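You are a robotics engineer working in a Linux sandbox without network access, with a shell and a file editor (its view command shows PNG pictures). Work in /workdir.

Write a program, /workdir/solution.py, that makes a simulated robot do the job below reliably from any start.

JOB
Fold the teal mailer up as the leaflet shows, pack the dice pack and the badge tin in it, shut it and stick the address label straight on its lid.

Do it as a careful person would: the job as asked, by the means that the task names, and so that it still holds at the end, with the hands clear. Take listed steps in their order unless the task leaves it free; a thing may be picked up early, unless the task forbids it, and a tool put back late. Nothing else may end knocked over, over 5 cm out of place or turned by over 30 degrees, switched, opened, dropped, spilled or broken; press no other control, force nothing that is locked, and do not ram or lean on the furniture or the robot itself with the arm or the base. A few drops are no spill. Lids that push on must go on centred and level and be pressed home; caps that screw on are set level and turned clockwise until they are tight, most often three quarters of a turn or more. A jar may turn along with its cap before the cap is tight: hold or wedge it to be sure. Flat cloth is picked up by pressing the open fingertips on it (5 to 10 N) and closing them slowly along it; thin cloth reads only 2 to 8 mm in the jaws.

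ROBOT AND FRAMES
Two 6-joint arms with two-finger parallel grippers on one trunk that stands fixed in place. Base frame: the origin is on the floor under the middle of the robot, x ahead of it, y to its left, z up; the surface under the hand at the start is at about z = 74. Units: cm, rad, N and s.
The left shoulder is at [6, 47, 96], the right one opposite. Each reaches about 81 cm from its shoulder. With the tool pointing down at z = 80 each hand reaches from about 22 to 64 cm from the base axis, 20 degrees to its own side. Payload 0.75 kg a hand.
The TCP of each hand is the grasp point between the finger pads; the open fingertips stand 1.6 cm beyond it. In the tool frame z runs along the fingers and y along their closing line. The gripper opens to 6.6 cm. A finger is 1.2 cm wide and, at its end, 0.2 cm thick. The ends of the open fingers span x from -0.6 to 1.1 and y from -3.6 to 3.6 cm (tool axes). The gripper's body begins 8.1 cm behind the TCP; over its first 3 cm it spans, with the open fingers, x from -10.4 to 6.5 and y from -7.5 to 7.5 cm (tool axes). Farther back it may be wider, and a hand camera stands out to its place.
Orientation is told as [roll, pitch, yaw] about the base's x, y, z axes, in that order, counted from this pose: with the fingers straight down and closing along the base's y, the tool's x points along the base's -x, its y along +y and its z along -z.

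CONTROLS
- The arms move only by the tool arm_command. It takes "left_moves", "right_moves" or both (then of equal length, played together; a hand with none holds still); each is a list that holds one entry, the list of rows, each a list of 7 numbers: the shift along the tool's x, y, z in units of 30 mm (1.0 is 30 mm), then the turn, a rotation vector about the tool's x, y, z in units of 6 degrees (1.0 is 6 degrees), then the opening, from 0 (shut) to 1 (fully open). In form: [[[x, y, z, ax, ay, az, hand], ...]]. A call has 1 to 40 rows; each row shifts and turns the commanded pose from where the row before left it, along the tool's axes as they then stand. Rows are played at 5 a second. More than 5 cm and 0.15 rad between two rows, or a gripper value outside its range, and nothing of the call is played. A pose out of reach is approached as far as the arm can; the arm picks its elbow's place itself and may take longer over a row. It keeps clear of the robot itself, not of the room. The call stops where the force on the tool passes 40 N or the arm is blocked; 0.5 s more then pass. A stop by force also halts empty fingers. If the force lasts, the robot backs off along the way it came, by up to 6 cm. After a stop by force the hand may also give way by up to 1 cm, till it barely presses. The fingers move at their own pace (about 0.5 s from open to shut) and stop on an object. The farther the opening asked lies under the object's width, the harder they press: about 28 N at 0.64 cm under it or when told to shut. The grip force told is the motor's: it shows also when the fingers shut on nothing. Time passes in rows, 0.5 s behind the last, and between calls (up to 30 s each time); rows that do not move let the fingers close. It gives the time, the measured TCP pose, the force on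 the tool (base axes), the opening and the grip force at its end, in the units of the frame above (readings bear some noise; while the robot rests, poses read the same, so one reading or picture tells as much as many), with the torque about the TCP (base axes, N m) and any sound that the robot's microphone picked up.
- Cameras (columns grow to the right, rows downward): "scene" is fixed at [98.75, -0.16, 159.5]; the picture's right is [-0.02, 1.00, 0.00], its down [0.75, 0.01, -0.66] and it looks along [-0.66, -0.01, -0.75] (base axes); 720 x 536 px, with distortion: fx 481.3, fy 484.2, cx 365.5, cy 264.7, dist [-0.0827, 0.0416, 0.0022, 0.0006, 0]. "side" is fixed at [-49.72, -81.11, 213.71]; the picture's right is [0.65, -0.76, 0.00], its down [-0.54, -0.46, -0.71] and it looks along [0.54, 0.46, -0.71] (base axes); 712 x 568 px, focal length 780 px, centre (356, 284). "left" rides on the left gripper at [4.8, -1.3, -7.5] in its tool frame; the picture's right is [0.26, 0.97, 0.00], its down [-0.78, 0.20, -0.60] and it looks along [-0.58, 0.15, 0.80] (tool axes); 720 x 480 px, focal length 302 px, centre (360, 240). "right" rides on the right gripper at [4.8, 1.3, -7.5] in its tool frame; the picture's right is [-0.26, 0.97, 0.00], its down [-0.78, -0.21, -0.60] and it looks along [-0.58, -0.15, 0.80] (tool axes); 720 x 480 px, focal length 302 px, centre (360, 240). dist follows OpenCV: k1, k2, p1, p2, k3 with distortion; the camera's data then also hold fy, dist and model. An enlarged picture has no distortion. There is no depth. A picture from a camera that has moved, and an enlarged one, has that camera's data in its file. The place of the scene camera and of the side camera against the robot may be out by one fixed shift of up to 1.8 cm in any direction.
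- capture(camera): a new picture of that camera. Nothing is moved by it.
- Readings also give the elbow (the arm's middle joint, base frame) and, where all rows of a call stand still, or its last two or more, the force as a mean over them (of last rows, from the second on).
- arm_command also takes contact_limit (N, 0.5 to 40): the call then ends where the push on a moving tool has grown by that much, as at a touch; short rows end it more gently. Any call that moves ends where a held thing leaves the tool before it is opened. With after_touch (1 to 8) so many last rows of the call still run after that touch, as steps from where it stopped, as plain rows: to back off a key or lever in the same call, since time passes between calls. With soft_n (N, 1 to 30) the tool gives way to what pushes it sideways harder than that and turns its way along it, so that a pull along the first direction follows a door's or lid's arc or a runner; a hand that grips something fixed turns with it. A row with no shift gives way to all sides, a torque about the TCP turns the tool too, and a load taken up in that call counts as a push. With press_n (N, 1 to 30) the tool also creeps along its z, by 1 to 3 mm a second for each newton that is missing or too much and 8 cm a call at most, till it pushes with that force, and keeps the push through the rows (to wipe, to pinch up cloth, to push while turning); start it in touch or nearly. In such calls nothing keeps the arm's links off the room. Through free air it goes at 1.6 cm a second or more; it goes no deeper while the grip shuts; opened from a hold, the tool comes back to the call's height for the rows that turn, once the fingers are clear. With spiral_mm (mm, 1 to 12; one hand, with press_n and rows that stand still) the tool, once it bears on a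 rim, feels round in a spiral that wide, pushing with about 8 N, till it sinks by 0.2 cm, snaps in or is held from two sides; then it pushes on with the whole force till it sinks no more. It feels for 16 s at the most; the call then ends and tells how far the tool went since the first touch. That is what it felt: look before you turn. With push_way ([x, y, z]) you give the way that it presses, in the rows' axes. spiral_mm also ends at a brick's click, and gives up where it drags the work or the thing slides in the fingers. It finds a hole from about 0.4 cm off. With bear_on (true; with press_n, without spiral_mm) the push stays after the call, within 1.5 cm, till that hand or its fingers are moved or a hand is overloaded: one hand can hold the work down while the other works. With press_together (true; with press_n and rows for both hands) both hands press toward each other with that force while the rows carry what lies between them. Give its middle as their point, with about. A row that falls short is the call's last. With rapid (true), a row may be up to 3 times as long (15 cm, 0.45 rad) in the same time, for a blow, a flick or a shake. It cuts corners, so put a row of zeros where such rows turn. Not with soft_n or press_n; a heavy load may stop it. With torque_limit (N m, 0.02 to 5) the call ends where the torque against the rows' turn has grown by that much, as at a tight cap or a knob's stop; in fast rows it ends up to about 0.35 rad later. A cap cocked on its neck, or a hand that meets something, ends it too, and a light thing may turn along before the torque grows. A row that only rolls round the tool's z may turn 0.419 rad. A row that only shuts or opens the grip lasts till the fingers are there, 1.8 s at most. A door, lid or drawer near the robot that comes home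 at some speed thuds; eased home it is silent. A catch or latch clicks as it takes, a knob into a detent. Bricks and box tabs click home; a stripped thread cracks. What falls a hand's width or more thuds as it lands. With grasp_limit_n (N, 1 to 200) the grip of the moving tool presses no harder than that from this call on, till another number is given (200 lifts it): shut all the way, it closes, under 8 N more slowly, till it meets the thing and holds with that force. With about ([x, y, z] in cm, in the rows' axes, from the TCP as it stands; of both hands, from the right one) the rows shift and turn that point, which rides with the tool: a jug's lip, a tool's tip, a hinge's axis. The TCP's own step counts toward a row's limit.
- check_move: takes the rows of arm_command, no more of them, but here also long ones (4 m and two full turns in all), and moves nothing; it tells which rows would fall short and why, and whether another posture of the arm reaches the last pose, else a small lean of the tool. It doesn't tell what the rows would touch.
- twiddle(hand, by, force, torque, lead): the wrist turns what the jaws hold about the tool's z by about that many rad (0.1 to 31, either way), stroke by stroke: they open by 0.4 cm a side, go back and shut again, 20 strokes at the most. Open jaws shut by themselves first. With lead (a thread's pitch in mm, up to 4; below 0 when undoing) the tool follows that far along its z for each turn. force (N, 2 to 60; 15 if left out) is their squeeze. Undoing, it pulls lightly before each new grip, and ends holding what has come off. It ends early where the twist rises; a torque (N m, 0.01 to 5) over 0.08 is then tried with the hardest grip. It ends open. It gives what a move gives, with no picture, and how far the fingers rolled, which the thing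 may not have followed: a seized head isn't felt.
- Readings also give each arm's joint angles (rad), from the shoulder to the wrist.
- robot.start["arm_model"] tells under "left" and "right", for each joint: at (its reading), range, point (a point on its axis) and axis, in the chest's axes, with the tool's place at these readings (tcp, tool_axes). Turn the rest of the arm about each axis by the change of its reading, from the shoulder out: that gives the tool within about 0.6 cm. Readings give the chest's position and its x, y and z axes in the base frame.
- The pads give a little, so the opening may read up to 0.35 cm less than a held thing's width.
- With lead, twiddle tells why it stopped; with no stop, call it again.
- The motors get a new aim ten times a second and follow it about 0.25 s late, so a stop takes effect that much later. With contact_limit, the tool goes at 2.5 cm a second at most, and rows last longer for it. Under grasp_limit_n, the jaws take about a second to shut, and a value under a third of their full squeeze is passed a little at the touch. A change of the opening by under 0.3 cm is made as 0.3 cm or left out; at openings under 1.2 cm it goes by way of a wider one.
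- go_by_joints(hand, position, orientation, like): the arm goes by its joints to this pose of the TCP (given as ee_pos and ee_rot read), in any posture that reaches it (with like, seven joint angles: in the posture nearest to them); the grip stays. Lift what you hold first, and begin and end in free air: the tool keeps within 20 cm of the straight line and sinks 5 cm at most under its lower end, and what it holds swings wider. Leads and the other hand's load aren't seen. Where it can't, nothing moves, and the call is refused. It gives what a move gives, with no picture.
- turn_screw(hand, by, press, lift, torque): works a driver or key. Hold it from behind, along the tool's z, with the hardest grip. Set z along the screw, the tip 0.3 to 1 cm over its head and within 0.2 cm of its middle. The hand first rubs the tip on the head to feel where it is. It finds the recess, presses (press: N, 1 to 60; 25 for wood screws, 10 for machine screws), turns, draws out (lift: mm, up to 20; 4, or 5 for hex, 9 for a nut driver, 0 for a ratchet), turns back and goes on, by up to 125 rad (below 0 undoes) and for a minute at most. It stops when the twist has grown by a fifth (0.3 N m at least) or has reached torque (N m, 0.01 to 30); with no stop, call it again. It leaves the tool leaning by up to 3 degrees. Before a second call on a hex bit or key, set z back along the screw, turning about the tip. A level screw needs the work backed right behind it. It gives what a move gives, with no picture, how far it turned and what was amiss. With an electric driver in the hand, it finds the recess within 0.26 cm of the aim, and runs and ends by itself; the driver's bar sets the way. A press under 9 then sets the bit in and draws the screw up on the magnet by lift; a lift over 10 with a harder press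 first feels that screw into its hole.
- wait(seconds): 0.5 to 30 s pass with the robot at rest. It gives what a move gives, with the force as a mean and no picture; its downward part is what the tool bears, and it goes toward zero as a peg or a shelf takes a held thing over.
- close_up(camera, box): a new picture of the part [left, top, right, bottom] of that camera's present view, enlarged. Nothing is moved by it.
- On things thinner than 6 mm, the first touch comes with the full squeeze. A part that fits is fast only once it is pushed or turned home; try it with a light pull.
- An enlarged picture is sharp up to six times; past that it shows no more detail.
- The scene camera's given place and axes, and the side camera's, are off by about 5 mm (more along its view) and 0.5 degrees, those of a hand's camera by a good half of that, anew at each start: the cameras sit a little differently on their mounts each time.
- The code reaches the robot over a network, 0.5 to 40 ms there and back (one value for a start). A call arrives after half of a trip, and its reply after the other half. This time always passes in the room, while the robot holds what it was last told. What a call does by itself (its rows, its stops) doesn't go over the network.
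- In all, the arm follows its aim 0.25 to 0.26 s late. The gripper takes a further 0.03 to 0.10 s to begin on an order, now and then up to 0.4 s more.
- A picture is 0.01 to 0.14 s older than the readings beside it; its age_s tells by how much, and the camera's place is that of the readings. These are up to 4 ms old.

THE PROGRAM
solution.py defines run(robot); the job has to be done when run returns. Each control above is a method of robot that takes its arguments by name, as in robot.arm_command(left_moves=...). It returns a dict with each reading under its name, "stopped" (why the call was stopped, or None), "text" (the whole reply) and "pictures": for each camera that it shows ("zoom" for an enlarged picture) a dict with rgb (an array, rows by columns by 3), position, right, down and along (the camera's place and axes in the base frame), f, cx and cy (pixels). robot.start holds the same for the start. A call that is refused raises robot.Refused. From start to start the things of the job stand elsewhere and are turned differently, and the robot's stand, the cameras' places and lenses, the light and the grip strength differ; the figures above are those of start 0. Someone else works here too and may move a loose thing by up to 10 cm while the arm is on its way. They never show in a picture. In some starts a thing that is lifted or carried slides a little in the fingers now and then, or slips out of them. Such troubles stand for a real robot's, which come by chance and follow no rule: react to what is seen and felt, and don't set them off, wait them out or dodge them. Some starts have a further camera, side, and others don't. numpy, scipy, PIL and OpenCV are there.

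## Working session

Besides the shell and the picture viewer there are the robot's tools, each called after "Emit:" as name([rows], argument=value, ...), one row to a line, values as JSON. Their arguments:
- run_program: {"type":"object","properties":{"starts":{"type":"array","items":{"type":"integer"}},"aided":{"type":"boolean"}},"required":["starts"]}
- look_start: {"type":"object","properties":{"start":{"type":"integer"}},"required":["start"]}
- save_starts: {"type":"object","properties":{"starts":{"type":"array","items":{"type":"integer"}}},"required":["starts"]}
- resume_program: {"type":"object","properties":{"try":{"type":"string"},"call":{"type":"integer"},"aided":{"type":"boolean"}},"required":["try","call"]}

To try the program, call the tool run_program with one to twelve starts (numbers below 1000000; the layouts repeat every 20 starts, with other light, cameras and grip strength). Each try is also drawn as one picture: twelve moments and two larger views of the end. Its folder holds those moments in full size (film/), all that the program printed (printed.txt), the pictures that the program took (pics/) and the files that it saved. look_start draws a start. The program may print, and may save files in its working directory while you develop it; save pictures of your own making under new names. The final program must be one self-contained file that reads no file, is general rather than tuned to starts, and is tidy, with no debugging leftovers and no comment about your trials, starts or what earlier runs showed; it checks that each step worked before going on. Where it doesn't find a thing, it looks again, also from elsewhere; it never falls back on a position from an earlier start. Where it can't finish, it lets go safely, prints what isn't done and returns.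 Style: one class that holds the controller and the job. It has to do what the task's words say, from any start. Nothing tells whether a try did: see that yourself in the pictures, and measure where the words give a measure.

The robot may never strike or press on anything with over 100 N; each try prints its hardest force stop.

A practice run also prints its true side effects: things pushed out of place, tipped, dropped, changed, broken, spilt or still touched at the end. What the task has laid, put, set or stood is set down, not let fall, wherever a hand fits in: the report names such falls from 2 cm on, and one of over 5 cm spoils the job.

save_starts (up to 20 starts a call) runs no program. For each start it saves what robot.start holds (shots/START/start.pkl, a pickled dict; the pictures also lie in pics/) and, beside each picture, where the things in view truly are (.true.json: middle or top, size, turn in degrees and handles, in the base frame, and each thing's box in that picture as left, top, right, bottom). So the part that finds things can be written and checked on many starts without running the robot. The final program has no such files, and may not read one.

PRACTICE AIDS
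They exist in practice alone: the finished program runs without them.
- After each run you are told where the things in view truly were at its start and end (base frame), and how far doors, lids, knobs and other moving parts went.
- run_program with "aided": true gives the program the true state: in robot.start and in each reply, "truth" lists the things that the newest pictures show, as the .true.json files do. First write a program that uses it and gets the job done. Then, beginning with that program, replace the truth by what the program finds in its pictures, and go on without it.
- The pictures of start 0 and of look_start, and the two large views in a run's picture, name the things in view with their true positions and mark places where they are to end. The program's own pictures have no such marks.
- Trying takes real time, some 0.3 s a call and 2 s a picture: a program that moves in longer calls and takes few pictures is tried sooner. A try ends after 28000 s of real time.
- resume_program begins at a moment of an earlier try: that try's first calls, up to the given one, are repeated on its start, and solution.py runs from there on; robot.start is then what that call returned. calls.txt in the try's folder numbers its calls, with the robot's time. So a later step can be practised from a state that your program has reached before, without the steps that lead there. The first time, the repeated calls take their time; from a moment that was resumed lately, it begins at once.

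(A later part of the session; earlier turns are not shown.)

```bash
cd /workdir; cat src/d_job.py
```

```text
    # Working the card

    def insist(self, step, done, scan=None, tries=4):
        """Repeats a step until it has worked, looking at the mailer after each go."""
        for _ in range(tries):
            if done():
                return
            try:
                step()
                self.survey(scan)
            except RuntimeError as trouble:
                print('Trying again:', trouble)
                self.withdraw()
                self.box = self.search_card([self.look(side) for side in HANDS])
                self.stand_by(*HANDS)
                self.survey(scan)
        if not done():
            raise RuntimeError('the card does not stay as it should')

    def lies_at(self, place, leeway):
        return np.linalg.norm((self.box - (*place, SQUARE)) * (.75, .75, 13)) < leeway

    def lay(self, place, step):
        """Brings the mailer square to a place, with more leeway after each go."""
        leeway = iter(np.linspace(1, 2.5, 6))
        self.insist(step, lambda: self.lies_at(place, next(leeway)), tries=5)

    def way_to(self, place, pace):
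        """Shifts and turns, in the mailer's frame, that take it square to a place."""
        shift, spin = self.in_box((*place, SQUARE))[0], SQUARE - self.box[2]
        count = int(max(2, np.linalg.norm(shift) / pace, abs(spin) / .06))
        return [(shift * u, turn(UP * spin * u)) for u in np.arange(1, count + 1) / count]

    def drag(self, place, x, y):
        """Slides the mailer under two fingertips; it ends away from the robot, which takes up the joints' play."""
        def slide(spot):
            path = [spot] + [shift + Q @ spot for shift, Q in way]
            ways = [unit(b - a + 1e-6) * [1, 1, 0] for a, b in zip(path, path[1:])]
            return [key(at, push=2 * ahead - 6.5 * UP) for at, ahead in zip(path[1:], ways)]

        way = self.way_to((place[0] - 3, place[1]), .8)
        way += [(way[-1][0] + way[-1][1] @ [0, run, 0], way[-1][1]) for run in (.75, 1.5, 2.25, 3)]
        self.swing({side: key((side * x, y, 8), self.squared() @ lean(side, 12, -7), 0) for side in HANDS})
        self.move({side: [key((side * x, y, 1.5)), key((side * x, y, .35), rows=2), key(push=-6.5 * UP)] for side in HANDS})
        spots = {side: vec(*self.tip(side)[:2], .35) for side in HANDS}
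        self.move({side: slide(spots[side]) for side in HANDS})
        self.box = vec(*place, SQUARE)
        for _ in range(4):
            lags = {side: (spots[side] - self.tip(side)) * [1, 1, 0] for side in HANDS}
            if max(map(np.linalg.norm, lags.values())) < .4:
                break
            self.move({side: [key(push=self.push[side] + 1.5 * lags[side], rows=2)] for side in HANDS})
        self.move({side: [key(push=-6.5 * UP, rows=2), key(push=0), key(spots[side] + UP * 1.2, rows=2),
                          key(spots[side] + [side * 2, -1, 8])] for side in HANDS})
        self.stand_by(*HANDS)

    def pin(self, x, y, R, force):
        """The right hand's fingertips hold flat card down on the table."""
        self.swing({RIGHT: key((x + 4, y - 2, 7.5), R, 0)})
        self.go(RIGHT, key((x, y, 3.3)), key((x, y, 1.3)), key((x, y, .32), rows=3), key(push=-force * UP))

    def unpin(self):
        at = self.goal(RIGHT)[0]
        self.go(RIGHT, key(push=-4 * UP, rows=2), key(push=0), key(at + UP, rows=2), key(at + UP * 3), key(at + [4, -2, 7]))

    def pry(self, side, hinge, y, length, top, force, rows):
        """Pushes a fingertip against a flat flap's cut edge and carries the edge up by friction."""
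        R, way = lean(side, 18), inward(side, 1, 0)
        edge = vec(side * (hinge + length), y, 0)
        self.swing({side: key(edge - way * 1.5 + UP * 7, R, .7, finger=lower(R))})
        for near in (edge + UP * .06, edge + UP * .16, edge + UP * .24):
            if (edge - self.tip(side)) @ way > .45:
                self.go(side, key(near - way + UP * .7, push=0), key(near - way * .6, push=-2 * UP, rows=2),
                        key(near - way * .1, push=way * force - 2 * UP, rows=2))
        self.go(side, key(edge - way * .1, push=way * force - 8 * UP, rows=3))
        arc = [key(edge + way * length - (length + .1) * (way * np.cos(a) - UP * np.sin(a)),
                   push=force * (way * np.cos(a) - UP * np.sin(a))) for a in np.radians(np.linspace(0, top, rows + 1)[1:])]
        height = length * np.sin(np.radians(top))
        self.go(side, key(push=way * force - UP, rows=2), *arc, key(), key(edge - way * .5 + UP * height, push=0),
                key(edge - way * 1.5 + UP * 5), pace=5)

    def scoop(self, edge, at, R):
        """The left hand slides a finger under a raised flap and pinches it."""
        way = unit(R[:, 2] * [1, 1, 0])
        under = vec(*edge, 0) + way * 1.5
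        self.swing({LEFT: key(under - way * 3.5 + UP * 6, R, .4, finger=lower(R))})
        self.go(LEFT, key(under - way * 3.3 + UP), key(under - way * 3 + UP * .45, rows=2), key(under + UP * .45, rows=5),
                key(under + UP), key(at - UP * .2, rows=3), key(at, jaw=0, rows=5), key(rows=3, finger=0))
        if self.width(LEFT) > .08:
            return True
        self.leave(LEFT, key(jaw=.4), key(at - R[:, 2] * 6))
        return False

    def raise_back(self):
        """Takes the lid by its left wing and pulls the back wall up and over by it, sparing the lid's crease."""
        def wing(back, fold=None):
            fold = np.interp(back, [0, 60], [40, 8]) if fold is None else fold
            return flap_grip({'back': back, 'lid': max(-7, -back / 3), 'left wing': fold}, 'left wing', -11.4, 18, -18)

        first = self.folds['back'] * (self.folds['back'] > 28)
        if not first:
            self.pin(4, 16, lean(RIGHT, 35), 18)
            self.pry(LEFT, 8.22, 17.6, 4.92, top=42, force=5.5, rows=4)
            pinched = self.scoop((-13.1, 18.5), *wing(0))
            self.unpin()
            if not pinched:
                return self.stand_by(RIGHT)
        self.pin(4, -3.6, tilt(RIGHT, 42, -10, -100), 16)
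        if first:
            at, R = wing(first, 5)[0], wing(first)[1]
            self.swing({LEFT: key(at - R[:, 2] * 9 + [0, -8, 0], R, .8)})
            self.go(LEFT, key(at - R[:, 2] * 6), key(at, rows=4), key(*wing(first), jaw=0, rows=5), key(rows=2))
        self.go(LEFT, *[key(*wing(back)) for back in np.arange(75, first, -5)[::-1]], key(rows=5), key(*wing(62), rows=2))
        self.unpin()
        self.pin(17.8, 0, lean(RIGHT, 22), 16)
        self.go(LEFT, *[key(*wing(back)) for back in range(67, 133, 5)])
        self.wait(5)
        self.go(LEFT, *[key(*wing(*folds)) for folds in ((125, 4), (117, 0), (109, -12), (100, -22), (92, -22), (85, -5))])
        at, R = wing(85, -5)
        self.leave(LEFT, key(jaw=.5, rows=4), key(at - R[:, 2] * 6), key(at - R[:, 2] * 8 + [0, -8, 0]))
        self.unpin()
        self.stand_by(RIGHT)
        self.folds['back'] = 68

    def squash(self, end, x, r):
        """Presses a wall slowly far past upright, so that its crease sets square."""
        way = on_wall(end, x, 151, r)[1]
        self.go(LEFT, key(on_wall(end, x, 151, r)[0], push=way * 7, rows=10))
        for force in np.minimum(7 + .7 * np.arange(1, 13), 13):
            _, y, z = self.tip(LEFT)
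            angle = np.degrees(np.arctan2(z - CARD / 2, end * y - 5.4)) + 2
            if angle > 157:
                break
            self.go(LEFT, key(on_wall(end, x, max(151, angle + 3), r)[0], push=way * force, rows=5))
        self.wait(1)

    def set_back(self):
        """Reaches behind the raised lid and presses the back wall over."""
        def wall(angle, r=5, force=0, rows=1):
            at, way = on_wall(1, -4, angle, r)
            return key(at, push=way * force, rows=rows)

        def behind(angle):
            at = on_wall(1, -6, angle, 14)[0] + [0, 6, 0]
            return [key((-21, -2, 17), lean(LEFT, 40), 0), key(at + [-14, 0, 2], lean(LEFT, 50)), key(at)]

        self.pin(17.8, 0, lean(RIGHT, 22), 16)
        self.go(LEFT, *behind(self.folds['back']), key((-5, 9, 13.5)), key((-4, 4, 13), lean(LEFT, 32, -8)),
                wall(115, 9), key(R=lean(LEFT, 28, -8)), wall(128, 6, 1.5), wall(135, 5, 2.5, 3), wall(142, 5, 4, 3))
        self.squash(1, -4, 5)
        self.go(LEFT, wall(140), wall(125, 7), key((-4, 5, 14)), *behind(80)[::-1])
        self.unpin()
        self.stand_by(*HANDS)
        self.folds.update({'back': 94, 'left back ear': -38, 'right back ear': -38})

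    def raise_front(self):
        """Takes the front wall by its left ear and bends it until its edge stays off the table."""
        def ear(front):
            folds = {'front': front, 'left front ear': np.interp(front, [0, 50], [40, 30])}
            return flap_grip(folds, 'left front ear', -12.3, -8.6, 6)

        self.pin(4, -3.6, tilt(RIGHT, 48, 10, -105), 16)
        self.pry(LEFT, 9, -8, 4.9, top=45, force=3, rows=5)
        if self.scoop((-13.9, -8.7), *ear(0)):
            self.go(LEFT, *[key(*ear(front)) for front in (*range(5, 46, 5), 40, 30)])
            at, R = ear(30)
            self.leave(LEFT, key(jaw=.4, rows=4), key(at - R[:, 2] * 5))
        self.unpin()
        self.stand_by(RIGHT)

    def set_front(self):
        """Ploughs the front wall up from below and presses it over."""
        def wall(angle, r=5.2, force=0, rows=1):
            at, way = on_wall(-1, 5, angle, r)
            return key(at, push=way * force, rows=rows)

        first = max(8, self.folds['front'] - 15)
        start = on_wall(-1, 5, 0, 7)[0]
        self.pin(12, -1.5, tilt(RIGHT, 42, -5, -100), 16)
        self.swing({LEFT: key((-8, -13, 10), tilt(LEFT, 15, 60, 30), 0)})
        self.go(LEFT, key(start + UP * 7, tilt(LEFT, 34, 58, 30)), key(start + UP * .55), wall(first, 5.3),
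                *[wall(a, force=np.interp(a, [15, 45], [.5, 2.2])) for a in range(15, 136, 8) if a > first], wall(142, 5.2, 4, 4))
        self.squash(-1, 5, 5.2)
        self.go(LEFT, *[wall(angle) for angle in range(143, 70, -12)], wall(60, 7), key((-8, -10, 10)))
        self.unpin()
        self.stand_by(*HANDS)
        self.folds.update({'front': 92, 'left front ear': -31, 'right front ear': -31})

    def pinch(self, side, at, R, jaw, force):
        """Comes down over a standing panel's edge, pinches it and bears down on it."""
        self.go(side, key(at - R[:, 2] * 5.5, R, jaw, finger=0), key(at, rows=4), key(jaw=0, rows=4), key(rows=2),
                key(push=-force * UP, rows=3))
        if not .08 < self.width(side) < 1.3:
            raise RuntimeError(f'the {HANDS[side]} hand missed the card')

    def unpinch(self, side, *keys):
        at, R = self.goal(side)
        self.leave(side, key(jaw=.5, rows=3), key(at - R[:, 2] * 6), *keys)

    def steady(self, side):
        """The other hand holds the mailer for work on one side: by the front wall, or by the finished left wall."""
        if side == LEFT and not self.holds(RIGHT):
            self.swing({RIGHT: key((9, -5.4, 12), lean(RIGHT, 18, 0, 90), .55)})
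            self.pinch(RIGHT, vec(6, -5.4, 3.6), lean(RIGHT, 18, 0, 90), .55, 10)
        if side == RIGHT and not self.holds(LEFT):
            self.swing({LEFT: key((-9, -5, 12), lean(LEFT, 0, 30), .45)})
            self.pinch(LEFT, vec(-9, -1, 3.8), lean(LEFT, 0, 30), .45, 10)

    def carry(self, side, place):
        """The hand that holds the mailer for work on one side slides it square to a place."""
        self.steady(side)
        at, R = self.goal(-side)
        self.go(-side, key(push=-UP), *[key(shift + Q @ at, Q @ R) for shift, Q in self.way_to(place, 1.2)],
                key(push=-10 * UP, rows=2))
        self.box = vec(*place, SQUARE)

    def bring(self, side, place):
        self.insist(lambda: self.carry(side, place), lambda: np.linalg.norm(self.box[:2] - place) < 1.6)

    def put_back(self):
        self.carry(RIGHT, FOR_REST)
        self.unpinch(LEFT)

    def fold_ear(self, side, end):
        """A fingertip takes one ear round, well past square; at the back the hand passes the lid's wing."""
        name = f"{HANDS[side]} {'front' if end < 0 else 'back'} ear"
        folds = {**self.folds, 'front': 90} if side == LEFT else self.folds
        hand = ((48, 48, 48), (8, -5, -5), (15, 15, 15)) if end < 0 else ((49, 50, 52), (-10, 15, 23), (0, 2, 15))

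        def ear(angle, off=.5, force=0):
            height = np.interp(angle, [90, 152], [1.9, 1.5])
            at, Q = on_panel({**folds, name: angle}, name, side * 12.2, end * (5.25 + height), -off)
            return key(at, tilt(side, *[np.interp(angle, [-10, 70, 140], row) for row in hand]), push=Q[:, 2] * force)

        start = ear(min(self.folds[name], 0))
        before = start['at'] + [0, end * 2.4, 0]
        self.swing({side: key((side * 19, before[1] * .6, 8), start['R'], 0)})
        self.go(side, key(before + [side * 3.5, 0, 4.5]), key(before + [side, 0, .5]), key(before), start,
                *[ear(angle, force=np.interp(angle, [0, 25], [0, .8])) for angle in np.linspace(0, 156, 14)])
        self.wait(3)
        self.go(side, *[ear(angle) for angle in np.linspace(156, 75, 5)[1:]], key(ear(75, 6)['at'] + UP * 3))
        self.folds[name] = 90

    def fold_ears(self, side):
        self.steady(side)
        for end, wall in ((-1, 'front'), (1, 'back')):
            if self.folds[f'{HANDS[side]} {wall} ear'] < 75:
                self.fold_ear(side, end)
        self.stand_by(side)

    def take_side(self, side, last):
        """Runs the open fingers along a side wall's faces and raises it to an angle."""
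        angle = self.folds[HANDS[side] + ' outer wall']
        if angle < 25:
            R = lean(side, 50)
            self.swing({side: key(beside(side, 24.5, 7), R, .9, finger=lower(R))})
            keys = [key(beside(side, 23.5, 1.5)), key(beside(side, 21, 1), rows=3),
                    key(beside(side, 19.5, 1.3), push=inward(side, .3, .3), rows=2),
                    key(beside(side, 17.3, 2.2), jaw=.7, push=inward(side, .6, .8), rows=3)]
        else:
            R = lean(side, min(50, 88 - angle))
            self.swing({side: key(on_side(side, angle, 15), R, .9)})
            keys = [key(on_side(side, angle, 7), rows=5), key(on_side(side, angle, 6.3), jaw=.4, finger=lower(lean(side, 50)))]
        for to, by, back, jaw in ((33, 50, 0, .4), (55, 32, 0, .3), (72, 15, 15, .3), (89, -3, 25, .3)):
            if angle < to <= last:
                push = inward(side, np.cos(np.radians(by)), np.sin(np.radians(by)))
                keys.append(key(on_side(side, to, 6.2), lean(side, by, back), jaw, 3, push))
        self.go(side, *keys)

    def pry_side(self, side):
        self.steady(side)
        self.pry(side, 9.33, 0, 12.24, top=48, force=3, rows=9)
        self.stand_by(side)

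    def raise_side(self, side):
        self.steady(side)
        self.take_side(side, 89)
        self.wait(2)
        self.leave(side, key(on_side(side, 72, 6.5), lean(side, 15, 15)), key(on_side(side, 55, 7.5), lean(side, 32), .6),
                   key(on_side(side, 48, 15)))
< truncated lines 281-428 >
...             self.places[name] = place
                    return place
                spot, height = place, 13
        raise RuntimeError(f'the {name} is not to be seen')

    def room(self, side, poses):
        """How much room the joints, and the hand before the robot's own platform, have in (tip, tool axes) poses."""
        least = .6
        for at, wanted in poses:
            try:
                q = self.solve(side, at - wanted @ TIP, wanted)
            except RuntimeError:
                return -np.inf
            tcp, R = self.true_pose(side, q, self.cal[side])
            x, _, z = (tcp + HAND_CORNERS @ R.T).T
            gap = np.maximum(x - PLATFORM[0], z - PLATFORM[1]).min()
            askew = np.linalg.norm(turn_vector(R.T @ box_frame(self.box)[1] @ wanted))
            least = min(least, (q - Q_LOW).min() - askew, (Q_HIGH - q).min() - askew, q[4] - .1, gap / 4)
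        return least

    def grasp_for(self, name, place):
        """The left hand's axes for taking a thing: across its width, with the fingers clear of its neighbour."""
        at, Q = self.in_box(place)
        others = [self.in_box(spot)[0] for other, spot in self.places.items() if other not in (name, LABEL)]
        choices = []
        for angle in (90, 270) if name == DICE else range(0, 360, 20):
            about = (Q if name == DICE else np.eye(3)) @ rz(angle)
            crowded = sum(max(0, 5 - np.linalg.norm(at + about[:, 0] * x - other)) for other in others for x in (-3.6, 3.6))
            for aside, back in ((0, 14), (0, 24), (0, 4), (8, 14), (-8, 14)):
                R = about @ lean(LEFT, aside, back, 180)
                room = self.room(LEFT, [(at + shift, R) for shift in (UP * .75, UP * 5, UP * 5 - R[:, 2] * 7)])
                choices.append((room - crowded - .02 * abs(aside) - .01 * abs(back - 14) + .05 * about[0, 0], R))
        return at + UP * .75, max(choices, key=lambda choice: choice[0])[1]

    def pick(self, name):
        """Takes a thing off the table, after a last look from right above it."""
        place = self.seek(LEFT, name)
        for _ in range(4):
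            at, R = self.grasp_for(name, place)
            self.swing({LEFT: key(at - R[:, 2] * 7 + UP * 4, R, 1)})
            self.go(LEFT, key(at - R[:, 2] * 7))
            met, seen = self.find_thing(self.look(LEFT), name, 0)
            if met > .6 and np.linalg.norm(seen[:2] - place[:2]) < 1.2 and (name == TIN or abs(np.sin(seen[2] - place[2])) < .15):
                break
            self.go(LEFT, key(at + UP * 11))
            place = seen if met > .6 else self.seek(LEFT, name)
        else:
            raise RuntimeError(f'the {name} does not lie still')
        at = self.in_box(seen)[0] + UP * .75
        self.go(LEFT, key(at - R[:, 2] * 2.5), key(at, rows=4), key(rows=2), key(jaw=0, rows=4), key(rows=2))
        if self.width(LEFT) > 1.3:
            self.go(LEFT, key(at + UP * 4.5, rows=3))
        if self.width(LEFT) < 1.3:
            raise RuntimeError(f'the {name} was missed')

    def put(self, at, back_off):
        """Sets the held thing down and lets go."""
        self.go(LEFT, key(at + UP * 2), key(at, rows=4), key(rows=2))
        held = self.width(LEFT)
        self.go(LEFT, key(jaw=min(1, (held + 1.1) / SPAN), rows=3), key(rows=3), key(at + back_off))
        if held < 1.3:
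            raise RuntimeError('it slipped out of the fingers')

    def clutter(self, spot):
        """How far the colours around a spot differ, which is little where the table is bare."""
        view = self.look_over(LEFT, spot, 18)
        pixels = project(vec(*spot, TABLE) + DISC, view['eye'], view['axes'])[0]
        colours = cv2.GaussianBlur(view['image'], (0, 0), 1.5) + 10
        return np.ptp(np.percentile(sample(colours[..., 2] / colours.sum(2), pixels), (1, 99)))

    def make_room(self):
        """Moves a thing aside that lies where the left side wall is to be worked."""
        def in_the_way(name):
            return 27 < self.places[name][0] < 61 and self.places[name][1] < 31

        def move_aside(name):
            spot = min(SPARE_SPOTS, key=lambda spot: max(self.clutter(spot), .03))
            self.pick(name)
            at = self.in_box((*spot, 0))[0] + UP * .8
            turns = [rz(angle) @ self.goal(LEFT)[1] for angle in sorted(range(-180, 180, 30), key=abs)]
            R = max(turns, key=lambda R: min(.3, self.room(LEFT, [(at, R), (at + UP * 10, R)])))
            self.swing({LEFT: key(at + UP * 4.5, R)})
            self.put(at, UP * 10)
            self.places[name] = vec(*spot, 0)
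            self.seek(LEFT, name)
            self.stand_by(LEFT)

        for name in (DICE, TIN):
            self.seek(LEFT, name)
        self.stand_by(LEFT)
        for name in (DICE, TIN):
            self.insist(lambda: move_aside(name), lambda: not in_the_way(name))

    def is_packed(self, name):
        return name in self.places and (np.abs(self.in_box(self.places[name])[0][:2]) < (7, 4.2)).all()

    def look_inside(self, name):
        self.go(LEFT, key((0, -2, 11), jaw=1))
        met, place = self.find_thing(self.look(LEFT), name, CARD)
        if met > .4 and abs(self.in_box(place)[0][0]) < 7:
            self.places[name] = place
        self.go(LEFT, key((-18, -6, 14)))
        self.stand_by(LEFT)

    def pack(self, name, x):
        R = lean(LEFT, 0, 14, 180)
        try:
            self.pick(name)
        except RuntimeError:
            self.withdraw()
            self.swing({LEFT: key((-18, -6, 14), R, 1)})
            return self.look_inside(name)
        self.swing({LEFT: key((-26, -1, 5.3), R)})
        self.go(LEFT, key((-15, -2, 5.3)), key((-13, -2, 8.5)), key((x, -1.5, 8.5)), key((x, -.5, 6)))
        self.put(vec(x, -.5, 1.1), vec(0, -1.5, 8))
        self.look_inside(name)

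    def peel_label(self):
        """The right hand pinches the label's free corner and lifts it off the feeder; returns its bearing on the label."""
        place = self.seek(RIGHT, LABEL)
        middle, Q = self.in_box((*place[:2], SQUARE + (place[2] - SQUARE + np.pi / 2) % np.pi - np.pi / 2))
        corner = middle + Q @ LABEL_CORNER + UP * FEEDER_TOP

        def ease(choice):
            bearing, by = choice
            R, landing = Q @ rz(-bearing) @ lean(RIGHT, by), rz(-bearing) @ lean(RIGHT, 79)
            poses = [(corner + shift, R) for shift in (0, UP * 8, UP * 8 - R[:, 2] * 5)]
            poses += [(LABEL_SPOT + LABEL_CORNER + shift, landing) for shift in (UP, UP * 6, vec(12, -2, 10))]
            return min(self.room(RIGHT, poses), .3) - .004 * abs(bearing - 18) - .015 * (72 - by)

        bearing, by = max(((bearing, by) for bearing in range(-6, 25, 3) for by in (72, 66)), key=ease)
        R = Q @ rz(-bearing) @ lean(RIGHT, by)
        way = unit(R[:, 2] * [1, 1, 0])
        self.swing({RIGHT: key(corner - way * 5 + UP * 10, R, .4)})
        self.go(RIGHT, key(corner - way * 3), key(corner, rows=5), key(rows=3), key(jaw=0, rows=4), key(rows=4))
        self.go(RIGHT, *[key(corner + Q @ vec(0, y, z), rows=6) for y, z in ((0, 1), (0, 2.5), (.5, 5), (0, 8))])
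        return bearing

    def lay_label(self):
        """Lines the label up over the lid and lands it far corner first; the left hand holds it while the right slips out."""
        def landing(height, by):
            slack = 9.2 - np.sqrt(9.2 ** 2 - min(height, 3.3) ** 2)
            return key(corner + unit([-6.9, 6.1, 0]) * slack + UP * height, about @ lean(RIGHT, by), rows=6)

        corner, about = LABEL_SPOT + LABEL_CORNER, rz(-self.peel_label())
        self.swing({RIGHT: key(corner + [12, -2, 10], about @ lean(RIGHT, 76))})
        self.go(RIGHT, key(corner + UP * 6, about @ lean(RIGHT, 80)), key(rows=5))
        middle, Q = self.see_label(HELD_LABEL, 6)
        corner, about = LABEL_SPOT + Q.T @ (corner - middle), Q.T @ about
        self.go(RIGHT, *[landing(height, 80) for height in (6, 3.5, 2.5, 1.6)], landing(1, 78))
        spot = LABEL_SPOT + [-1.7, .5, 0]
        self.swing({LEFT: key(spot + [-3, 0, 7], lean(LEFT, 20, 0, -90), .55)})
        self.go(LEFT, key(spot + UP * 3), key(spot + UP, rows=2), key(spot, push=-7 * UP, rows=5), key(rows=3))
        self.go(RIGHT, key(jaw=.15, rows=3, finger=lower(about @ lean(RIGHT, 78))), key(rows=3))
        self.go(RIGHT, key(self.goal(RIGHT)[0] + about @ [3, 0, 0], rows=6), key(corner + [10, -3, 6]))
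        self.labelled = True
        self.stand_by(RIGHT)
        self.leave(LEFT, key(spot + [-1, 0, 5]))

    def see_label(self, name, height):
        """Middle and axes of the label at a height over the lid."""
        met, place = 0, None
        for x, y in ((-1, -1), (-3, -4), (-3, 2)):
            if met < .65:
                self.swing({LEFT: key(LABEL_SPOT + [x, y, height + 10], lean(LEFT, 6, 3), 1)})
                met, place = max((met, place), self.find_thing(self.look(LEFT), name, LID_TOP + height), key=lambda found: found[0])
        if met < .45:
            raise RuntimeError('the label is not to be seen over the lid')
        middle, Q = self.in_box(place)
        return middle + UP * LID_TOP, Q * [np.sign(Q[0, 0]), np.sign(Q[0, 0]), 1]

    def rub_label(self):
        """Presses the label on all over."""
        middle, Q = self.see_label(LABEL, 0)
        dabs = []
        for spread in (1.4, 3.8, 6.2):
            for y in (0, 1.4, 2.8, -1.4, -2.8):
                at = middle + Q[:, 1] * y
                dabs += [key(at + UP * .8, Q @ lean(LEFT, 0, 8), spread / SPAN, 2), key(at, push=-4 * UP, rows=3),
                         key(at + UP * .8, push=0, rows=2)]
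        self.go(LEFT, key(middle + UP * 3), *dabs)
        self.leave(LEFT, key(middle + UP * 6))

    # The job

    def find_mailer(self):
        self.park()
        self.box = self.search_card([self.look(side) for side in HANDS])
        self.insist(lambda: self.calibrate(FIRST_LOOKS), lambda: self.sightings)

    def square_up(self):
        self.lay(FOR_LID, lambda: self.drag(FOR_LID, 11.5, 2.5))
        self.insist(lambda: self.calibrate(SECOND_LOOKS), lambda: len(self.sightings) > 1)

    def fold_back(self):
        def next_step():
            if self.folds['back'] < 54:
                return self.raise_back()
            return self.set_back() if self.lies_at(FOR_BACK, 1.8) else self.drag(FOR_BACK, 16, -2.5)

        self.insist(next_step, lambda: self.folds['back'] > 87,
                    {'back': (0, 110), 'lid': (-4, 28), 'left back ear': (-60, 10), 'right back ear': (-60, 10)}, tries=12)

    def fold_front(self):
        self.lay(FOR_FRONT, lambda: self.drag(FOR_FRONT, 16, -2.5))
        self.insist(self.raise_front, lambda: self.folds['front'] > 10, {'front': (0, 40), 'left front ear': (0, 40)}, tries=6)
        self.insist(self.set_front, lambda: self.folds['front'] > 85,
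                    {'front': (0, 110), 'left front ear': (-60, 20), 'right front ear': (-60, 20)})

    def fold_ears_in(self, side):
        ears = {f'{HANDS[side]} {wall} ear': (-70, 110) for wall in ('front', 'back')}
        self.bring(side, FOR_SIDE[side])
        self.insist(lambda: self.fold_ears(side), lambda: all(self.folds[ear] > 75 for ear in ears), ears)

    def fold_side(self, side):
        outer, top, inner = (f'{HANDS[side]} {name}' for name in ('outer wall', 'wall top', 'inner wall'))
        self.insist(lambda: self.pry_side(side), lambda: self.folds[outer] > 7, {outer: (0, 40)}, tries=6)
        self.insist(lambda: self.raise_side(side), lambda: self.folds[outer] > 35, {outer: (0, 80)})
        if side == RIGHT:
            self.bring(side, FOR_REST)
        self.insist(lambda: self.crease_side(side), lambda: self.folds[top] + self.folds[inner] > 25,
                    {top: (0, 70), outer: (30, 70)})

    def lock_side(self, side):
        outer, top, inner = (f'{HANDS[side]} {name}' for name in ('outer wall', 'wall top', 'inner wall'))
        self.clicked = False
        self.insist(lambda: self.roll_side(side), lambda: self.clicked and self.folds[outer] > 82,
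                    {outer: (38, 94), top: (30, 94), inner: (2, 110)})
        self.locked |= {name for name in NAMES if name.startswith(HANDS[side]) and 'wing' not in name}
        self.folds.update(dict.fromkeys(self.locked, 90))
        self.unpinch(-side)

    def pack_things(self):
        for name, x in ((TIN, 3.3), (DICE, -3.3)):
            self.insist(lambda: self.pack(name, x), lambda: self.is_packed(name), tries=6)

    def fold_wings(self):
        self.outlook = HIGH_OUTLOOK
        for side in HANDS:
            name = HANDS[side] + ' wing'
            self.insist(lambda: self.fold_wing(side), lambda: self.folds[name] > 87, {name: (0, 110), 'lid': (-10, 18)})

    def shut(self):
        def next_step():
            if self.folds['lid'] < 20 and not self.lies_at(FOR_REST, 2.2):
                return self.put_back()
            if self.folds['tuck'] < 25:
                return self.crease_tuck()
            return self.shut_lid() if self.folds['lid'] < 68 else self.press_lid()

        self.insist(next_step, lambda: self.folds['lid'] > 81, {'lid': (-10, 94), 'tuck': (-20, 110)}, tries=8)

    def stick_label(self):
        self.insist(self.lay_label, lambda: self.labelled, tries=3)
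        self.rub_label()
        self.survey()
        middle, Q = self.see_label(LABEL, 0)
        if np.linalg.norm(middle - LABEL_SPOT) > 1.5 or abs(Q[1, 0]) > .1:
            raise RuntimeError('the label sits askew')

    def stages(self):
        return [('finding the mailer', self.find_mailer),
                ('making room', self.make_room),
                ('laying the mailer square', self.square_up),
                ('folding the back wall', self.fold_back),
                ('folding the front wall', self.fold_front),
                ('folding the left ears', lambda: self.fold_ears_in(LEFT)),
                ('raising the left wall', lambda: self.fold_side(LEFT)),
                ('locking the left wall', lambda: self.lock_side(LEFT)),
                ('folding the right ears', lambda: self.fold_ears_in(RIGHT)),
                ('raising the right wall', lambda: self.fold_side(RIGHT)),
                ('locking the right wall', lambda: self.lock_side(RIGHT)),
                ('packing', self.pack_things),
                ('folding the wings', self.fold_wings),
                ('shutting the lid', self.shut),
                ('sticking the label on', self.stick_label)]

    def run(self):
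        stages = self.stages()
        for i, (_, stage) in enumerate(stages):
            try:
                stage()
            except RuntimeError as trouble:
                print(f"Not done: {', '.join(name for name, _ in stages[i:])} ({trouble}).")
                break
        else:
            print('The mailer is folded, packed, shut and labelled.')
        try:
            self.withdraw()
        except RuntimeError as trouble:
            print(f'The hands are not parked ({trouble}).')


def run(robot):
    MailerPacker(robot).run()
```

```bash
cd /workdir; sed -n 279,430p src/d_job.py
```

```text
        self.leave(side, key(on_side(side, 72, 6.5), lean(side, 15, 15)), key(on_side(side, 55, 7.5), lean(side, 32), .6),
                   key(on_side(side, 48, 15)))
        self.folds[HANDS[side] + ' outer wall'] = 50

    def crease_side(self, side):
        """Clamps the inner wall right above the wall's top strip and bends the strip's outer crease."""
        self.steady(side)
        self.take_side(side, 72)
        self.go(side, key(on_side(side, 78, 6.15), lean(side, 5, 22), .3, 3, 0),
                key(on_side(side, 80, 6.15), jaw=0, rows=4, finger=0), key(rows=3),
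                *[key(on_side(side, angle, 6.15), lean(side, by, 23), rows=4) for angle, by in ((68, -10), (58, -25), (50, -40))])
        self.wait(2)
        self.leave(side, key(R=lean(side, -12, 23)), key(jaw=.4, rows=3), key((side * 12.3, -3, 13), lean(side, 0, 22)))
        self.folds.update({HANDS[side] + ' outer wall': 50, HANDS[side] + ' wall top': 42})

    def roll_side(self, side):
        """One finger curls the inner wall down inside; a low squeeze and a push send its tabs into the slots."""
        bent = self.folds[HANDS[side] + ' wall top'] + self.folds[HANDS[side] + ' inner wall']
        curl = CURL_AGAIN if bent > 70 else CURL
        keys = [key(beside(side, x, z), lean(side, by, back), jaw, 3, inward(side, *push)) for x, z, by, back, jaw, *push in curl]
        self.steady(side)
        self.swing({side: key(keys[0]['at'] + UP * 4, keys[0]['R'], 1, finger=-lower(keys[0]['R']))})
        self.go(side, *keys, key(rows=2))
        for z in (1.3, 1, .9):
            if self.width(side) > 1.2:
                self.go(side, key(beside(side, 8.6, z), lean(side, 0, 26), .4, 3, 0, finger=0), key(rows=2),
                        key(beside(side, 9, z), jaw=0, rows=5), key(rows=5))
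        closed = .5 < self.width(side) < 1.2
        if closed:
            self.go(side, key(beside(side, 9, 1.2), push=-8 * UP, rows=6), key(beside(side, 9, 1), push=-14 * UP, rows=6))
            for _ in range(7):
                if not self.clicked:
                    self.go(side, key(push=self.push[side] - 2 * UP * (self.strain(side) < 29), rows=2), key(rows=6))
        self.go(side, key(self.tip(side), push=0, rows=3), key(jaw=.4, rows=3), key((side * 9, -4, 8.5)))
        if closed:
            self.go(side, key(beside(side, 8.8, 8.5), lean(side, 0, 22, 72), 0), key(beside(side, 8.8, 6.9), rows=3),
                    key(beside(side, 8.8, 6.35), rows=3), key(beside(side, 8.8, 6.2), push=-19 * UP, rows=12))
            self.wait(5)
            self.folds.update({f'{HANDS[side]} {name}': 90 for name in ('outer wall', 'wall top', 'inner wall')})
        self.leave(side, key((side * 9, -3, 10)))

    def pinch_tuck(self, side):
        """One hand takes the raised lid by its tuck flap."""
        at, R = tuck_grip(side, self.folds['lid'], self.folds['tuck'])
        before = at - R[:, 2] * 6
        self.swing({side: key(before + [side * 16, -7, 0], R, .8)})
        self.go(side, key(before + [side * 8, -2.4, .5]))
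        self.pinch(side, at, R, .8, 6)

    def fold_wing(self, side):
        name = HANDS[side] + ' wing'

        def wing(angle, off=.5, r=3.5, force=0):
            at, Q = on_panel({'back': 89, name: angle}, name, side * (8.22 + r), 16.6, -off)
            return key(at, tilt(side, 55, np.interp(angle, [60, 160], [10, 30]), 15), push=Q[:, 2] * force)

        self.pinch_tuck(-side)
        self.swing({side: key((side * 19, 3, 13), tilt(side, 55, 10, 15), 0)})
        self.go(side, wing(-20, 2, 7), wing(-10, 1.3),
                *[wing(angle, force=np.interp(angle, [0, 20], [0, 1.6])) for angle in np.linspace(0, 168, 18)])
        self.wait(4)
        self.leave(side, *[wing(angle) for angle in np.linspace(168, 80, 5)[1:]], key(wing(80, 7)['at'] + UP * 2))
        self.unpinch(-side, key((-side * 17, -2, 23)))
        self.folds[name] = 99

    def press_strip(self):
        """The right hand holds the mailer down by the top of its right wall, with the flat of a finger, which cannot catch."""
        R = tilt(RIGHT, 72, 12)
        self.swing({RIGHT: key((15, -2, 12), R, 0)})
        self.go(RIGHT, key((9.4, -1, 8), finger=lower(R)), key((8.85, -1, 7), rows=2), key((8.85, -1, 6.35), rows=3),
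                key(push=-9 * UP, rows=4))

    def release_strip(self):
        self.leave(RIGHT, key((9.6, -1, 7.4), rows=5), key((13, -2, 11)))

    def crease_tuck(self):
        """Bends the tuck flap square; it springs half way back."""
        self.press_strip()
        self.pinch_tuck(LEFT)
        self.go(LEFT, *[key(*tuck_grip(LEFT, *folds))
                        for folds in np.linspace((self.folds['lid'], self.folds['tuck']), (-8, 88), 12)])
        self.wait(3)
        self.go(LEFT, key(*tuck_grip(LEFT, -6, 70), push=0), key(*tuck_grip(LEFT, -4, 50)))
        self.unpinch(LEFT, key((-16, -4, 22)))
        self.release_strip()
        self.folds.update({'lid': 1, 'tuck': 45})

    def shut_lid(self):
        """Two fingertips astride the tuck's crease curl it in, lead it behind the front wall and press the lid home."""
        def faces(lid, tuck, r):
            folds = {'back': 89, 'lid': lid + 1, 'tuck': tuck}
            return on_panel(folds, 'lid', -2.5, 21.73 - r, 0)[0], on_panel(folds, 'tuck', -2.5, 21.73 + r, 0)[0]

        def hand(back):
            return lean(LEFT, 6, back, -90)

        def astride(lid, tuck, r):
            on_lid, on_tuck = faces(lid, tuck, r)
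            span = on_lid - on_tuck
            R = hand(np.degrees(np.arctan2(span[2], span[1])))
            return key((on_lid + on_tuck) / 2, R, np.linalg.norm(span) / SPAN, 3, 3 * R[:, 2], finger=0)

        near = -np.sign(hand(0)[1, 1])
        first, back = self.folds['lid'] + self.folds['back'] - 90, min(self.folds['lid'], 30)
        lids, tucks = np.linspace(first + 1, min(first + 9, 45), 4), np.linspace(self.folds['tuck'], 112, 4)
        above = faces(first, tucks[0], 3)[1] + [0, .3, 4]
        self.press_strip()
        self.swing({LEFT: key(above + [-12, -7, 1], hand(45), 1)})
        self.go(LEFT, key(above + [0, -5, 1]), key(above, hand(back + 4), finger=near), key(rows=2),
                *[key(faces(lid, tuck, 3)[1], hand(back - less), jaw, 4, -force * UP) for lid, tuck, less, jaw, force in
                  zip(lids, tucks, (0, 3, 8, 12), (1, 1, .95, .75), (0, 2, 3, 3))], key(rows=2))
        self.go(LEFT, *[astride(lid, 128, 3.2) for lid in np.linspace(lids[-1] + 5, 62, 9)], astride(67, 122, 2.9), key(rows=2))
        self.go(LEFT, *[key(faces(lid, 90, 2.6)[0], hand(back), None, 6, -force * UP, -near) for lid, back, force in
                        ((73, 25, 1), (79, 12, 1), (85, 0, 2), (90, -8, 3), (92, -10, 6))])
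        self.wait(6)
        self.release_strip()
        self.leave(LEFT, key(faces(88, 90, 2.6)[0]), key((-4, -4, 14)))
        self.folds.update({'lid': 90, 'tuck': 90})

    def press_lid(self):
        """Presses a lid home whose tuck flap is in already."""
        self.swing({LEFT: key((-6, -3, 15), lean(LEFT, 12), .8)})
        self.go(LEFT, key((0, -2.5, 10)), key((0, -2.5, 6), push=-7 * UP, rows=14))
        self.wait(4)
        self.leave(LEFT, key((0, -2.5, 7), rows=2), key((-4, -4, 14)))
        self.folds.update({'lid': 90, 'tuck': 90})

    # The loose things

    def look_over(self, side, spot, height, floor=0):
        """A view of a spot on the table from above."""
        heading = np.arctan2(spot[1] - SHOULDERS[side][1], spot[0] - SHOULDERS[side][0])
        at, Q = self.in_box((*spot[:2], heading))
        self.swing({side: key(at + Q @ vec(-height * .4, 0, floor + height), Q @ ry(-10) @ DOWN, 1)})
        return self.look(side)

    def seek(self, side, name):
        """Looks for a thing where it was last seen, then from one spot after another, and closes in on it."""
        floor = FEEDER_TOP if name == LABEL else 0
        spots = [(self.places[name], 13)] if name in self.places else []
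        for spot, height in spots + [(spot, 22) for spot in SEARCH[side]]:
            for _ in range(3):
                try:
                    met, place = self.find_thing(self.look_over(side, spot, height, floor), name, floor)
                except RuntimeError:
                    break
                if met < .35:
                    break
                if met > .65 and height < 20 and np.linalg.norm(place[:2] - spot[:2]) < 4:
                    self.places[name] = place
                    return place
                spot, height = place, 13
```

```bash
cd /workdir; cat src/b_motion.py; dev/mk 13 13 075_start17
```

```text
class MailerPacker:
    """The controller of both arms and the job."""

    def __init__(self, robot):
        self.robot, self.reading = robot, robot.start
        self.box = vec(30, 0, SQUARE)
        self.folds = dict.fromkeys(NAMES[1:], 0.)
        self.places, self.balance, self.sightings, self.locked = {}, {}, [], set()
        self.clicked = self.labelled = False
        self.outlook = LOW_OUTLOOK
        self.cal = {side: CAL_MEAN.copy() for side in HANDS}
        self.sense = {side: np.zeros(6) for side in HANDS}
        self.finger = dict.fromkeys(HANDS, 0)
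        self.sent, self.aim, self.push, self.jaw = {}, {}, {}, {}
        for side in HANDS:
            self.take_over(side)

    # Moving

    def call(self, name, **arguments):
        try:
            reply = getattr(self.robot, name)(**arguments)
        except self.robot.Refused as refusal:
            raise RuntimeError(f'{name} was refused: {refusal}') from None
        if 'left_ee_pos' in reply:
            self.reading = reply
        self.clicked |= 'click' in reply['text']
        return reply

    def wait(self, seconds):
        self.call('wait', seconds=seconds)

    def width(self, side):
        return self.reading[HANDS[side] + '_width']

    def strain(self, side):
        return np.linalg.norm(self.reading[HANDS[side] + '_ft_force'])

    def joints(self, side):
        return np.delete(self.reading[HANDS[side] + '_joint angles'], 2)

    def take_over(self, side):
        """Carries on from where the arm now is."""
        R = Rotation.from_euler('xyz', self.reading[HANDS[side] + '_ee_rot']).as_matrix() @ DOWN
        self.sent[side] = vec(*self.reading[HANDS[side] + '_ee_pos']), R
        self.aim[side], self.push[side] = self.joints(side), np.zeros(3)
        self.jaw[side] = float(np.clip(self.width(side) / SPAN, 0, 1))

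    def true_pose(self, side, q, cal):
        tcp, R = arm_chain(side, q + cal[:6])[:2]
        return tcp + cal[6:9], R

    def tool(self, side, q):
        """TCP and tool axes in the mailer's frame."""
        tcp, R = self.true_pose(side, q, self.cal[side])
        origin, B = box_frame(self.box)
        return B.T @ (tcp - origin), B.T @ R

    def tip(self, side):
        """Where the leading fingertip has got to."""
        tcp, R = self.tool(side, self.joints(side))
        return tcp + R @ fingertip(self.width(side) / SPAN, self.finger[side])

    def goal(self, side):
        """Where the leading fingertip was sent, and the tool's axes there."""
        tcp, R = self.tool(side, self.aim[side])
        return tcp + R @ fingertip(self.jaw[side], self.finger[side]), R

    def solve(self, side, tcp, R, near=None):
        """Joint angles for a pose in the mailer's frame; at the end of a joint's range the tool turns a little."""
        origin, B = box_frame(self.box)
        tip, R = origin + B @ (tcp + R @ TIP) - self.cal[side][6:9], B @ R
        offsets = self.cal[side][:6]
        q = arm_joints(side, tip - R @ TIP, R)
        if near is not None:
            q -= 2 * np.pi * np.round((q - offsets - near) / (2 * np.pi))

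        def residuals(q):
            at, Q = arm_chain(side, q)[:2]
            return np.r_[(at + Q @ TIP - tip) * 2, turn_vector(R.T @ Q)]

        low, high = Q_LOW + offsets, Q_HIGH + offsets
        if (q < low).any() or (q > high).any():
            q = least_squares(residuals, np.clip(q, low + .01, high - .01), bounds=(low, high), max_nfev=30).x
            if np.linalg.norm(residuals(q)) > .3:
                raise RuntimeError(f'the {HANDS[side]} hand cannot reach {np.round(tcp, 1)}')
        return q - offsets

    def trace(self, side, keys, pace):
        """Straight steps through the waypoints: joints, opening, push and the finger that pushes."""
        tcp, R = self.tool(side, self.aim[side])
        q, jaw, push, finger, steps = self.aim[side], self.jaw[side], self.push[side], self.finger[side], []
        for waypoint in keys:
            finger = waypoint.get('finger', finger)
            at = tcp + R @ fingertip(jaw, finger)
            shift = waypoint.get('at', at) - at
            spin = turn_vector(R.T @ waypoint.get('R', R))
            opens, grows = waypoint.get('jaw', jaw) - jaw, waypoint.get('push', push) - push
            count = int(np.ceil(max(np.linalg.norm(shift) / pace, np.linalg.norm(spin) / .1,
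                                    np.linalg.norm(grows * [1, 1, .4]) / 2.5, waypoint['rows'])))
            for _ in range(count):
                at, R, jaw, push = at + shift / count, R @ turn(spin / count), jaw + opens / count, push + grows / count
                tcp = at - R @ fingertip(jaw, finger)
                q = self.solve(side, tcp, R, q)
                steps.append((q, jaw, push.round(6), finger))
        return steps

    def lead(self, side, steps):
        """The poses to command, so that sag, friction and the push leave the soft joints on their steps."""
        poses = []
        for q, jaw, push, finger in steps:
            self.sense[side] = np.clip(self.sense[side] + (q - self.aim[side]) / .002, -1, 1)
            self.aim[side], self.jaw[side], self.push[side], self.finger[side] = q, jaw, push, finger
            tcp, R, axes, places = arm_chain(side, q + self.cal[side][:6])
            load = np.cross(axes, tcp + R @ fingertip(jaw, finger) - places) @ box_frame(self.box)[1] @ push / 100
            weight = gravity_torque(side, q)
            friction = (FRICTION + LOAD_FRICTION * np.abs(weight)) * self.sense[side]
            poses.append((*arm_chain(side, q - SAG * weight + friction + load / STIFFNESS)[:2], jaw))
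        return poses

    def jump(self, side, tcp, R, like):
        """Commands a pose outright, so that the commanded pose is known again."""
        self.call('go_by_joints', hand=HANDS[side], position=tcp.tolist(), like=np.insert(like, 2, 0).tolist(),
                  orientation=Rotation.from_matrix(R @ DOWN).as_euler('xyz').tolist())
        self.sent[side] = tcp, R

    def send(self, poses):
        """Commands equally many poses of one hand or both; returns those that a harmless stop left over."""
        rows, aims = {side: [] for side in poses}, []
        for i, ends in enumerate(zip(*poses.values())):
            legs = {side: (*self.sent[side], *end) for side, end in zip(poses, ends)}
            count = int(np.ceil(max(max(np.linalg.norm(to - at) / 4.8, np.linalg.norm(turn_vector(R.T @ Q)) / .14, 1)
                                    for at, R, to, Q, _ in legs.values())))
            aims += [i] * count
            for side, (at, R, to, Q, jaw) in legs.items():
                spin = turn_vector(R.T @ Q) / count
                rows[side] += [np.r_[(to - at) @ R @ turn(spin * j) / count / 3, np.degrees(spin) / 6,
                                     np.clip(jaw, 0, 1)].tolist() for j in range(count)]
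                self.sent[side] = to, Q
        for first in range(0, len(aims), 40):
            reply = self.call('arm_command', **{HANDS[side] + '_moves': [rows[side][first:first + 40]] for side in rows})
            let_go = re.search(r'row (\d+) \((\w+) hand\): the held thing left', reply['stopped'] or '')
            if let_go and self.jaw[RIGHT if let_go[2] == 'right' else LEFT] > .1:
                i = aims[min(first + int(let_go[1]), len(aims) - 1)]
                rest = {side: poses[side][i:] if side in poses else [(*self.sent[side], self.jaw[side])] * (aims[-1] + 1 - i)
                        for side in HANDS}
                for side in HANDS:
                    self.jump(side, *rest[side][0][:2], self.joints(side))
                return rest
            if reply['stopped'] or 'out of reach' in reply['text']:
                raise RuntimeError(f"the arm stopped: {reply['stopped'] or 'out of reach'}")

    def play(self, steps):
        """Plays the steps of one hand or both; raises where the arms did not follow."""
        count = max(map(len, steps.values()))
        poses = {side: self.lead(side, path + path[-1:] * (count - len(path))) for side, path in steps.items()}
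        for _ in range(count + 2):
            poses = poses and self.send(poses)
        if any(np.abs(self.joints(side) - self.aim[side]).max() > .8 for side in steps):
            raise RuntimeError('an arm took another posture')

    def move(self, keys, pace=2.5):
        self.play({side: self.trace(side, waypoints, pace) for side, waypoints in keys.items()})

    def go(self, side, *keys, pace=2.5):
        self.move({side: keys}, pace)

    def swing(self, goals):
        """Takes the hands through free air, joint by joint, to one waypoint each."""
        steps = {}
        for side, goal in goals.items():
            jaw, finger = goal.get('jaw', self.jaw[side]), goal.get('finger', 0)
            q = self.solve(side, goal['at'] - goal['R'] @ fingertip(jaw, finger), goal['R'])
            count = int(np.abs(q - self.aim[side]).max() / .07) + 1
            steps[side] = [(q, jaw, np.zeros(3), finger) for q in np.linspace(self.aim[side], q, count + 1)[1:]]
        self.play(steps)

    def squared(self):
        """Turns directions meant for a mailer that lies square to the robot into the mailer's frame."""
        return turn([0, 0, SQUARE - self.box[2]])

    def in_box(self, place):
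        """Middle and axes, in the mailer's frame, of a place (x, y, turn) on the table."""
        origin, B = box_frame(self.box)
        at, R = box_frame(place)
        return B.T @ (at - origin), B.T @ R

    def holds(self, side):
        return self.push[side].any()

    def stand_by(self, *sides):
        """Brings the hands to the place from which they look at the mailer."""
        Q = self.squared()
        (x, y, z), by = self.outlook
        self.swing({side: key(Q @ vec(side * x, y, z), Q @ lean(side, by, 3), 1) for side in sides})

    def leave(self, side, *keys):
        """Takes a hand's push off and leads it away through the waypoints."""
        self.go(side, key(push=0, rows=2), *keys)
        self.stand_by(side)

    def park(self):
        for side in HANDS:
            tcp = vec(32, -26 * side, 101)
            self.jump(side, tcp, DOWN, arm_joints(side, tcp, DOWN))
            self.take_over(side)
            self.sent[side] = tcp, DOWN

    def withdraw(self):
        """Takes every push off, opens both hands, draws them back along their fingers and parks them."""
        for side in HANDS:
            self.take_over(side)
            with suppress(RuntimeError):
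                self.jump(side, self.sent[side][0] + UP * .7, self.sent[side][1], self.joints(side))
        for side, hand in HANDS.items():
            at, R = self.sent[side]
            jaw = min(1, self.jaw[side] + .2)
            clear = np.clip(TABLE + 26 - (at - R[:, 2] * 6)[2], 0, 12)
            rows = [[0, 0, 0, 0, 0, 0, jaw]] * 4 + [[0, 0, -.4, 0, 0, 0, jaw]] * 5
            rows += [[*map(float, R[2] * clear / 15), 0, 0, 0, jaw]] * 5
            self.call('arm_command', **{hand + '_moves': [rows]})
        self.park()

075_start17 call 312
```

Emit:
resume_program(try="075_start17", call=312, aided=true)

```text
start 17: the program ran to its end; ended at 924 s after 31 calls; force stops 0; side effects: none; picture: runs/082_start17/film.png
truly, at the start (base frame, cm): teal mailer middle [27.7, -2.0, 74.1], turned -76.0 degrees; dice pack middle [38.9, 36.6, 74.9], turned 100.0 degrees; teal mailer inside top [28.1, -1.9, 74.3], turned -76.0 degrees; badge tin middle [62.2, 31.9, 74.8], turned 169.0 degrees; address label middle [45.2, -48.6, 81.5], turned -107.0 degrees; teal mailer right outer wall middle [30.7, -13.9, 74.1], turned to -0.0 degrees (shut 90.0, open 0.0); teal mailer right wall top middle [31.4, -17.1, 74.1], turned to 0.0 degrees (shut 90.0, open 0.0); teal mailer right inner wall middle [32.2, -20.2, 74.1], turned to 0.0 degrees (shut 90.0, open 0.0); teal mailer right back ear middle [38.4, -11.1, 74.1], turned to 0.0 degrees (shut 90.0, open 0.0); teal mailer right front ear middle [22.5, -15.0, 74.1], turned to -0.0 degrees (shut 90.0, open 0.0); teal mailer left lid wing middle [41.4, 12.0, 74.1], turned to 0.0 degrees (shut 90.0, open 0.0); teal mailer left back ear middle [33.0, 11.0, 74.1], turned to 0.0 degrees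 (shut 90.0, open 0.0); teal mailer back wall middle [35.9, 0.0, 74.1], turned to -0.0 degrees (shut 90.0, open 0.0); teal mailer left inner wall middle [23.3, 16.3, 74.1], turned to 0.0 degrees (shut 90.0, open 0.0); teal mailer right lid wing middle [46.3, -8.1, 74.1], turned to 0.0 degrees (shut 90.0, open 0.0); teal mailer front wall middle [19.6, -3.9, 74.1], turned to 0.0 degrees (shut 90.0, open 0.0)
truly, at the end (base frame, cm): teal mailer middle [27.8, -25.9, 79.5], turned -72.0 degrees; dice pack middle [27.0, -19.3, 77.0], turned -154.0 degrees; teal mailer inside top [28.0, -25.9, 79.2], turned -72.0 degrees; badge tin middle [31.5, -31.2, 76.6], turned -61.0 degrees; address label middle [45.2, -48.6, 81.5], turned -107.0 degrees; teal mailer front wall middle [30.6, -25.0, 85.0], turned to 89.8 degrees (shut 90.0, open 0.0); teal mailer right front ear middle [33.3, -33.6, 82.6], turned to 89.5 degrees (shut 90.0, open 0.0); teal mailer left front ear middle [27.7, -16.5, 82.6], turned to 89.5 degrees (shut 90.0, open 0.0); teal mailer right inner wall middle [33.6, -33.1, 79.6], turned to 105.7 degrees (shut 90.0, open 0.0); teal mailer right wall top middle [36.4, -32.6, 79.6], turned to 73.3 degrees (shut 90.0, open 0.0); teal mailer right outer wall middle [33.6, -33.9, 79.6], turned to 89.8 degrees (shut 90.0, open 0.0); teal mailer left inner wall middle [28.0, -16.8, 79.6], turned to 88.1 degrees (shut 90.0, open 0.0); teal mailer left wall top middle [30.6, -15.5, 79.6], turned to 91.2 degrees (shut 90.0, open 0.0); teal mailer left outer wall middle [27.7, -16.1, 79.6], turned to 89.5 degrees (shut 90.0, open 0.0); teal mailer right back ear middle [33.4, -33.6, 76.5], turned to 89.5 degrees (shut 90.0, open 0.0); teal mailer left back ear middle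 [27.7, -16.5, 76.5], turned to 89.5 degrees (shut 90.0, open 0.0)
truly, parts that move: teal mailer right outer wall turns from 90 (shut) to 0 (open) degrees: -0 at the start, -3.6 to 90.4 on the way, 89.8 at the end; teal mailer right wall top turns from 90 (shut) to 0 (open) degrees: 0 at the start, -0.8 to 99 on the way, 73.3 at the end; teal mailer right inner wall turns from 90 (shut) to 0 (open) degrees: 0 at the start, 0 to 109.1 on the way, 105.7 at the end; teal mailer right back ear turns from 90 (shut) to 0 (open) degrees: 0 at the start, -77.2 to 146.3 on the way, 89.5 at the end; teal mailer right front ear turns from 90 (shut) to 0 (open) degrees: -0 at the start, -53.5 to 166.4 on the way, 89.5 at the end; teal mailer left lid wing turns from 90 (shut) to 0 (open) degrees: 0 at the start, -5.4 to 172 on the way, 100.1 at the end; teal mailer left back ear turns from 90 (shut) to 0 (open) degrees: 0 at the start, -77.2 to 152.7 on the way, 89.5 at the end; teal mailer back wall turns from 90 (shut) to 0 (open) degrees: -0 at the start, -0.1 to 162.2 on the way, 89.6 at the end
```

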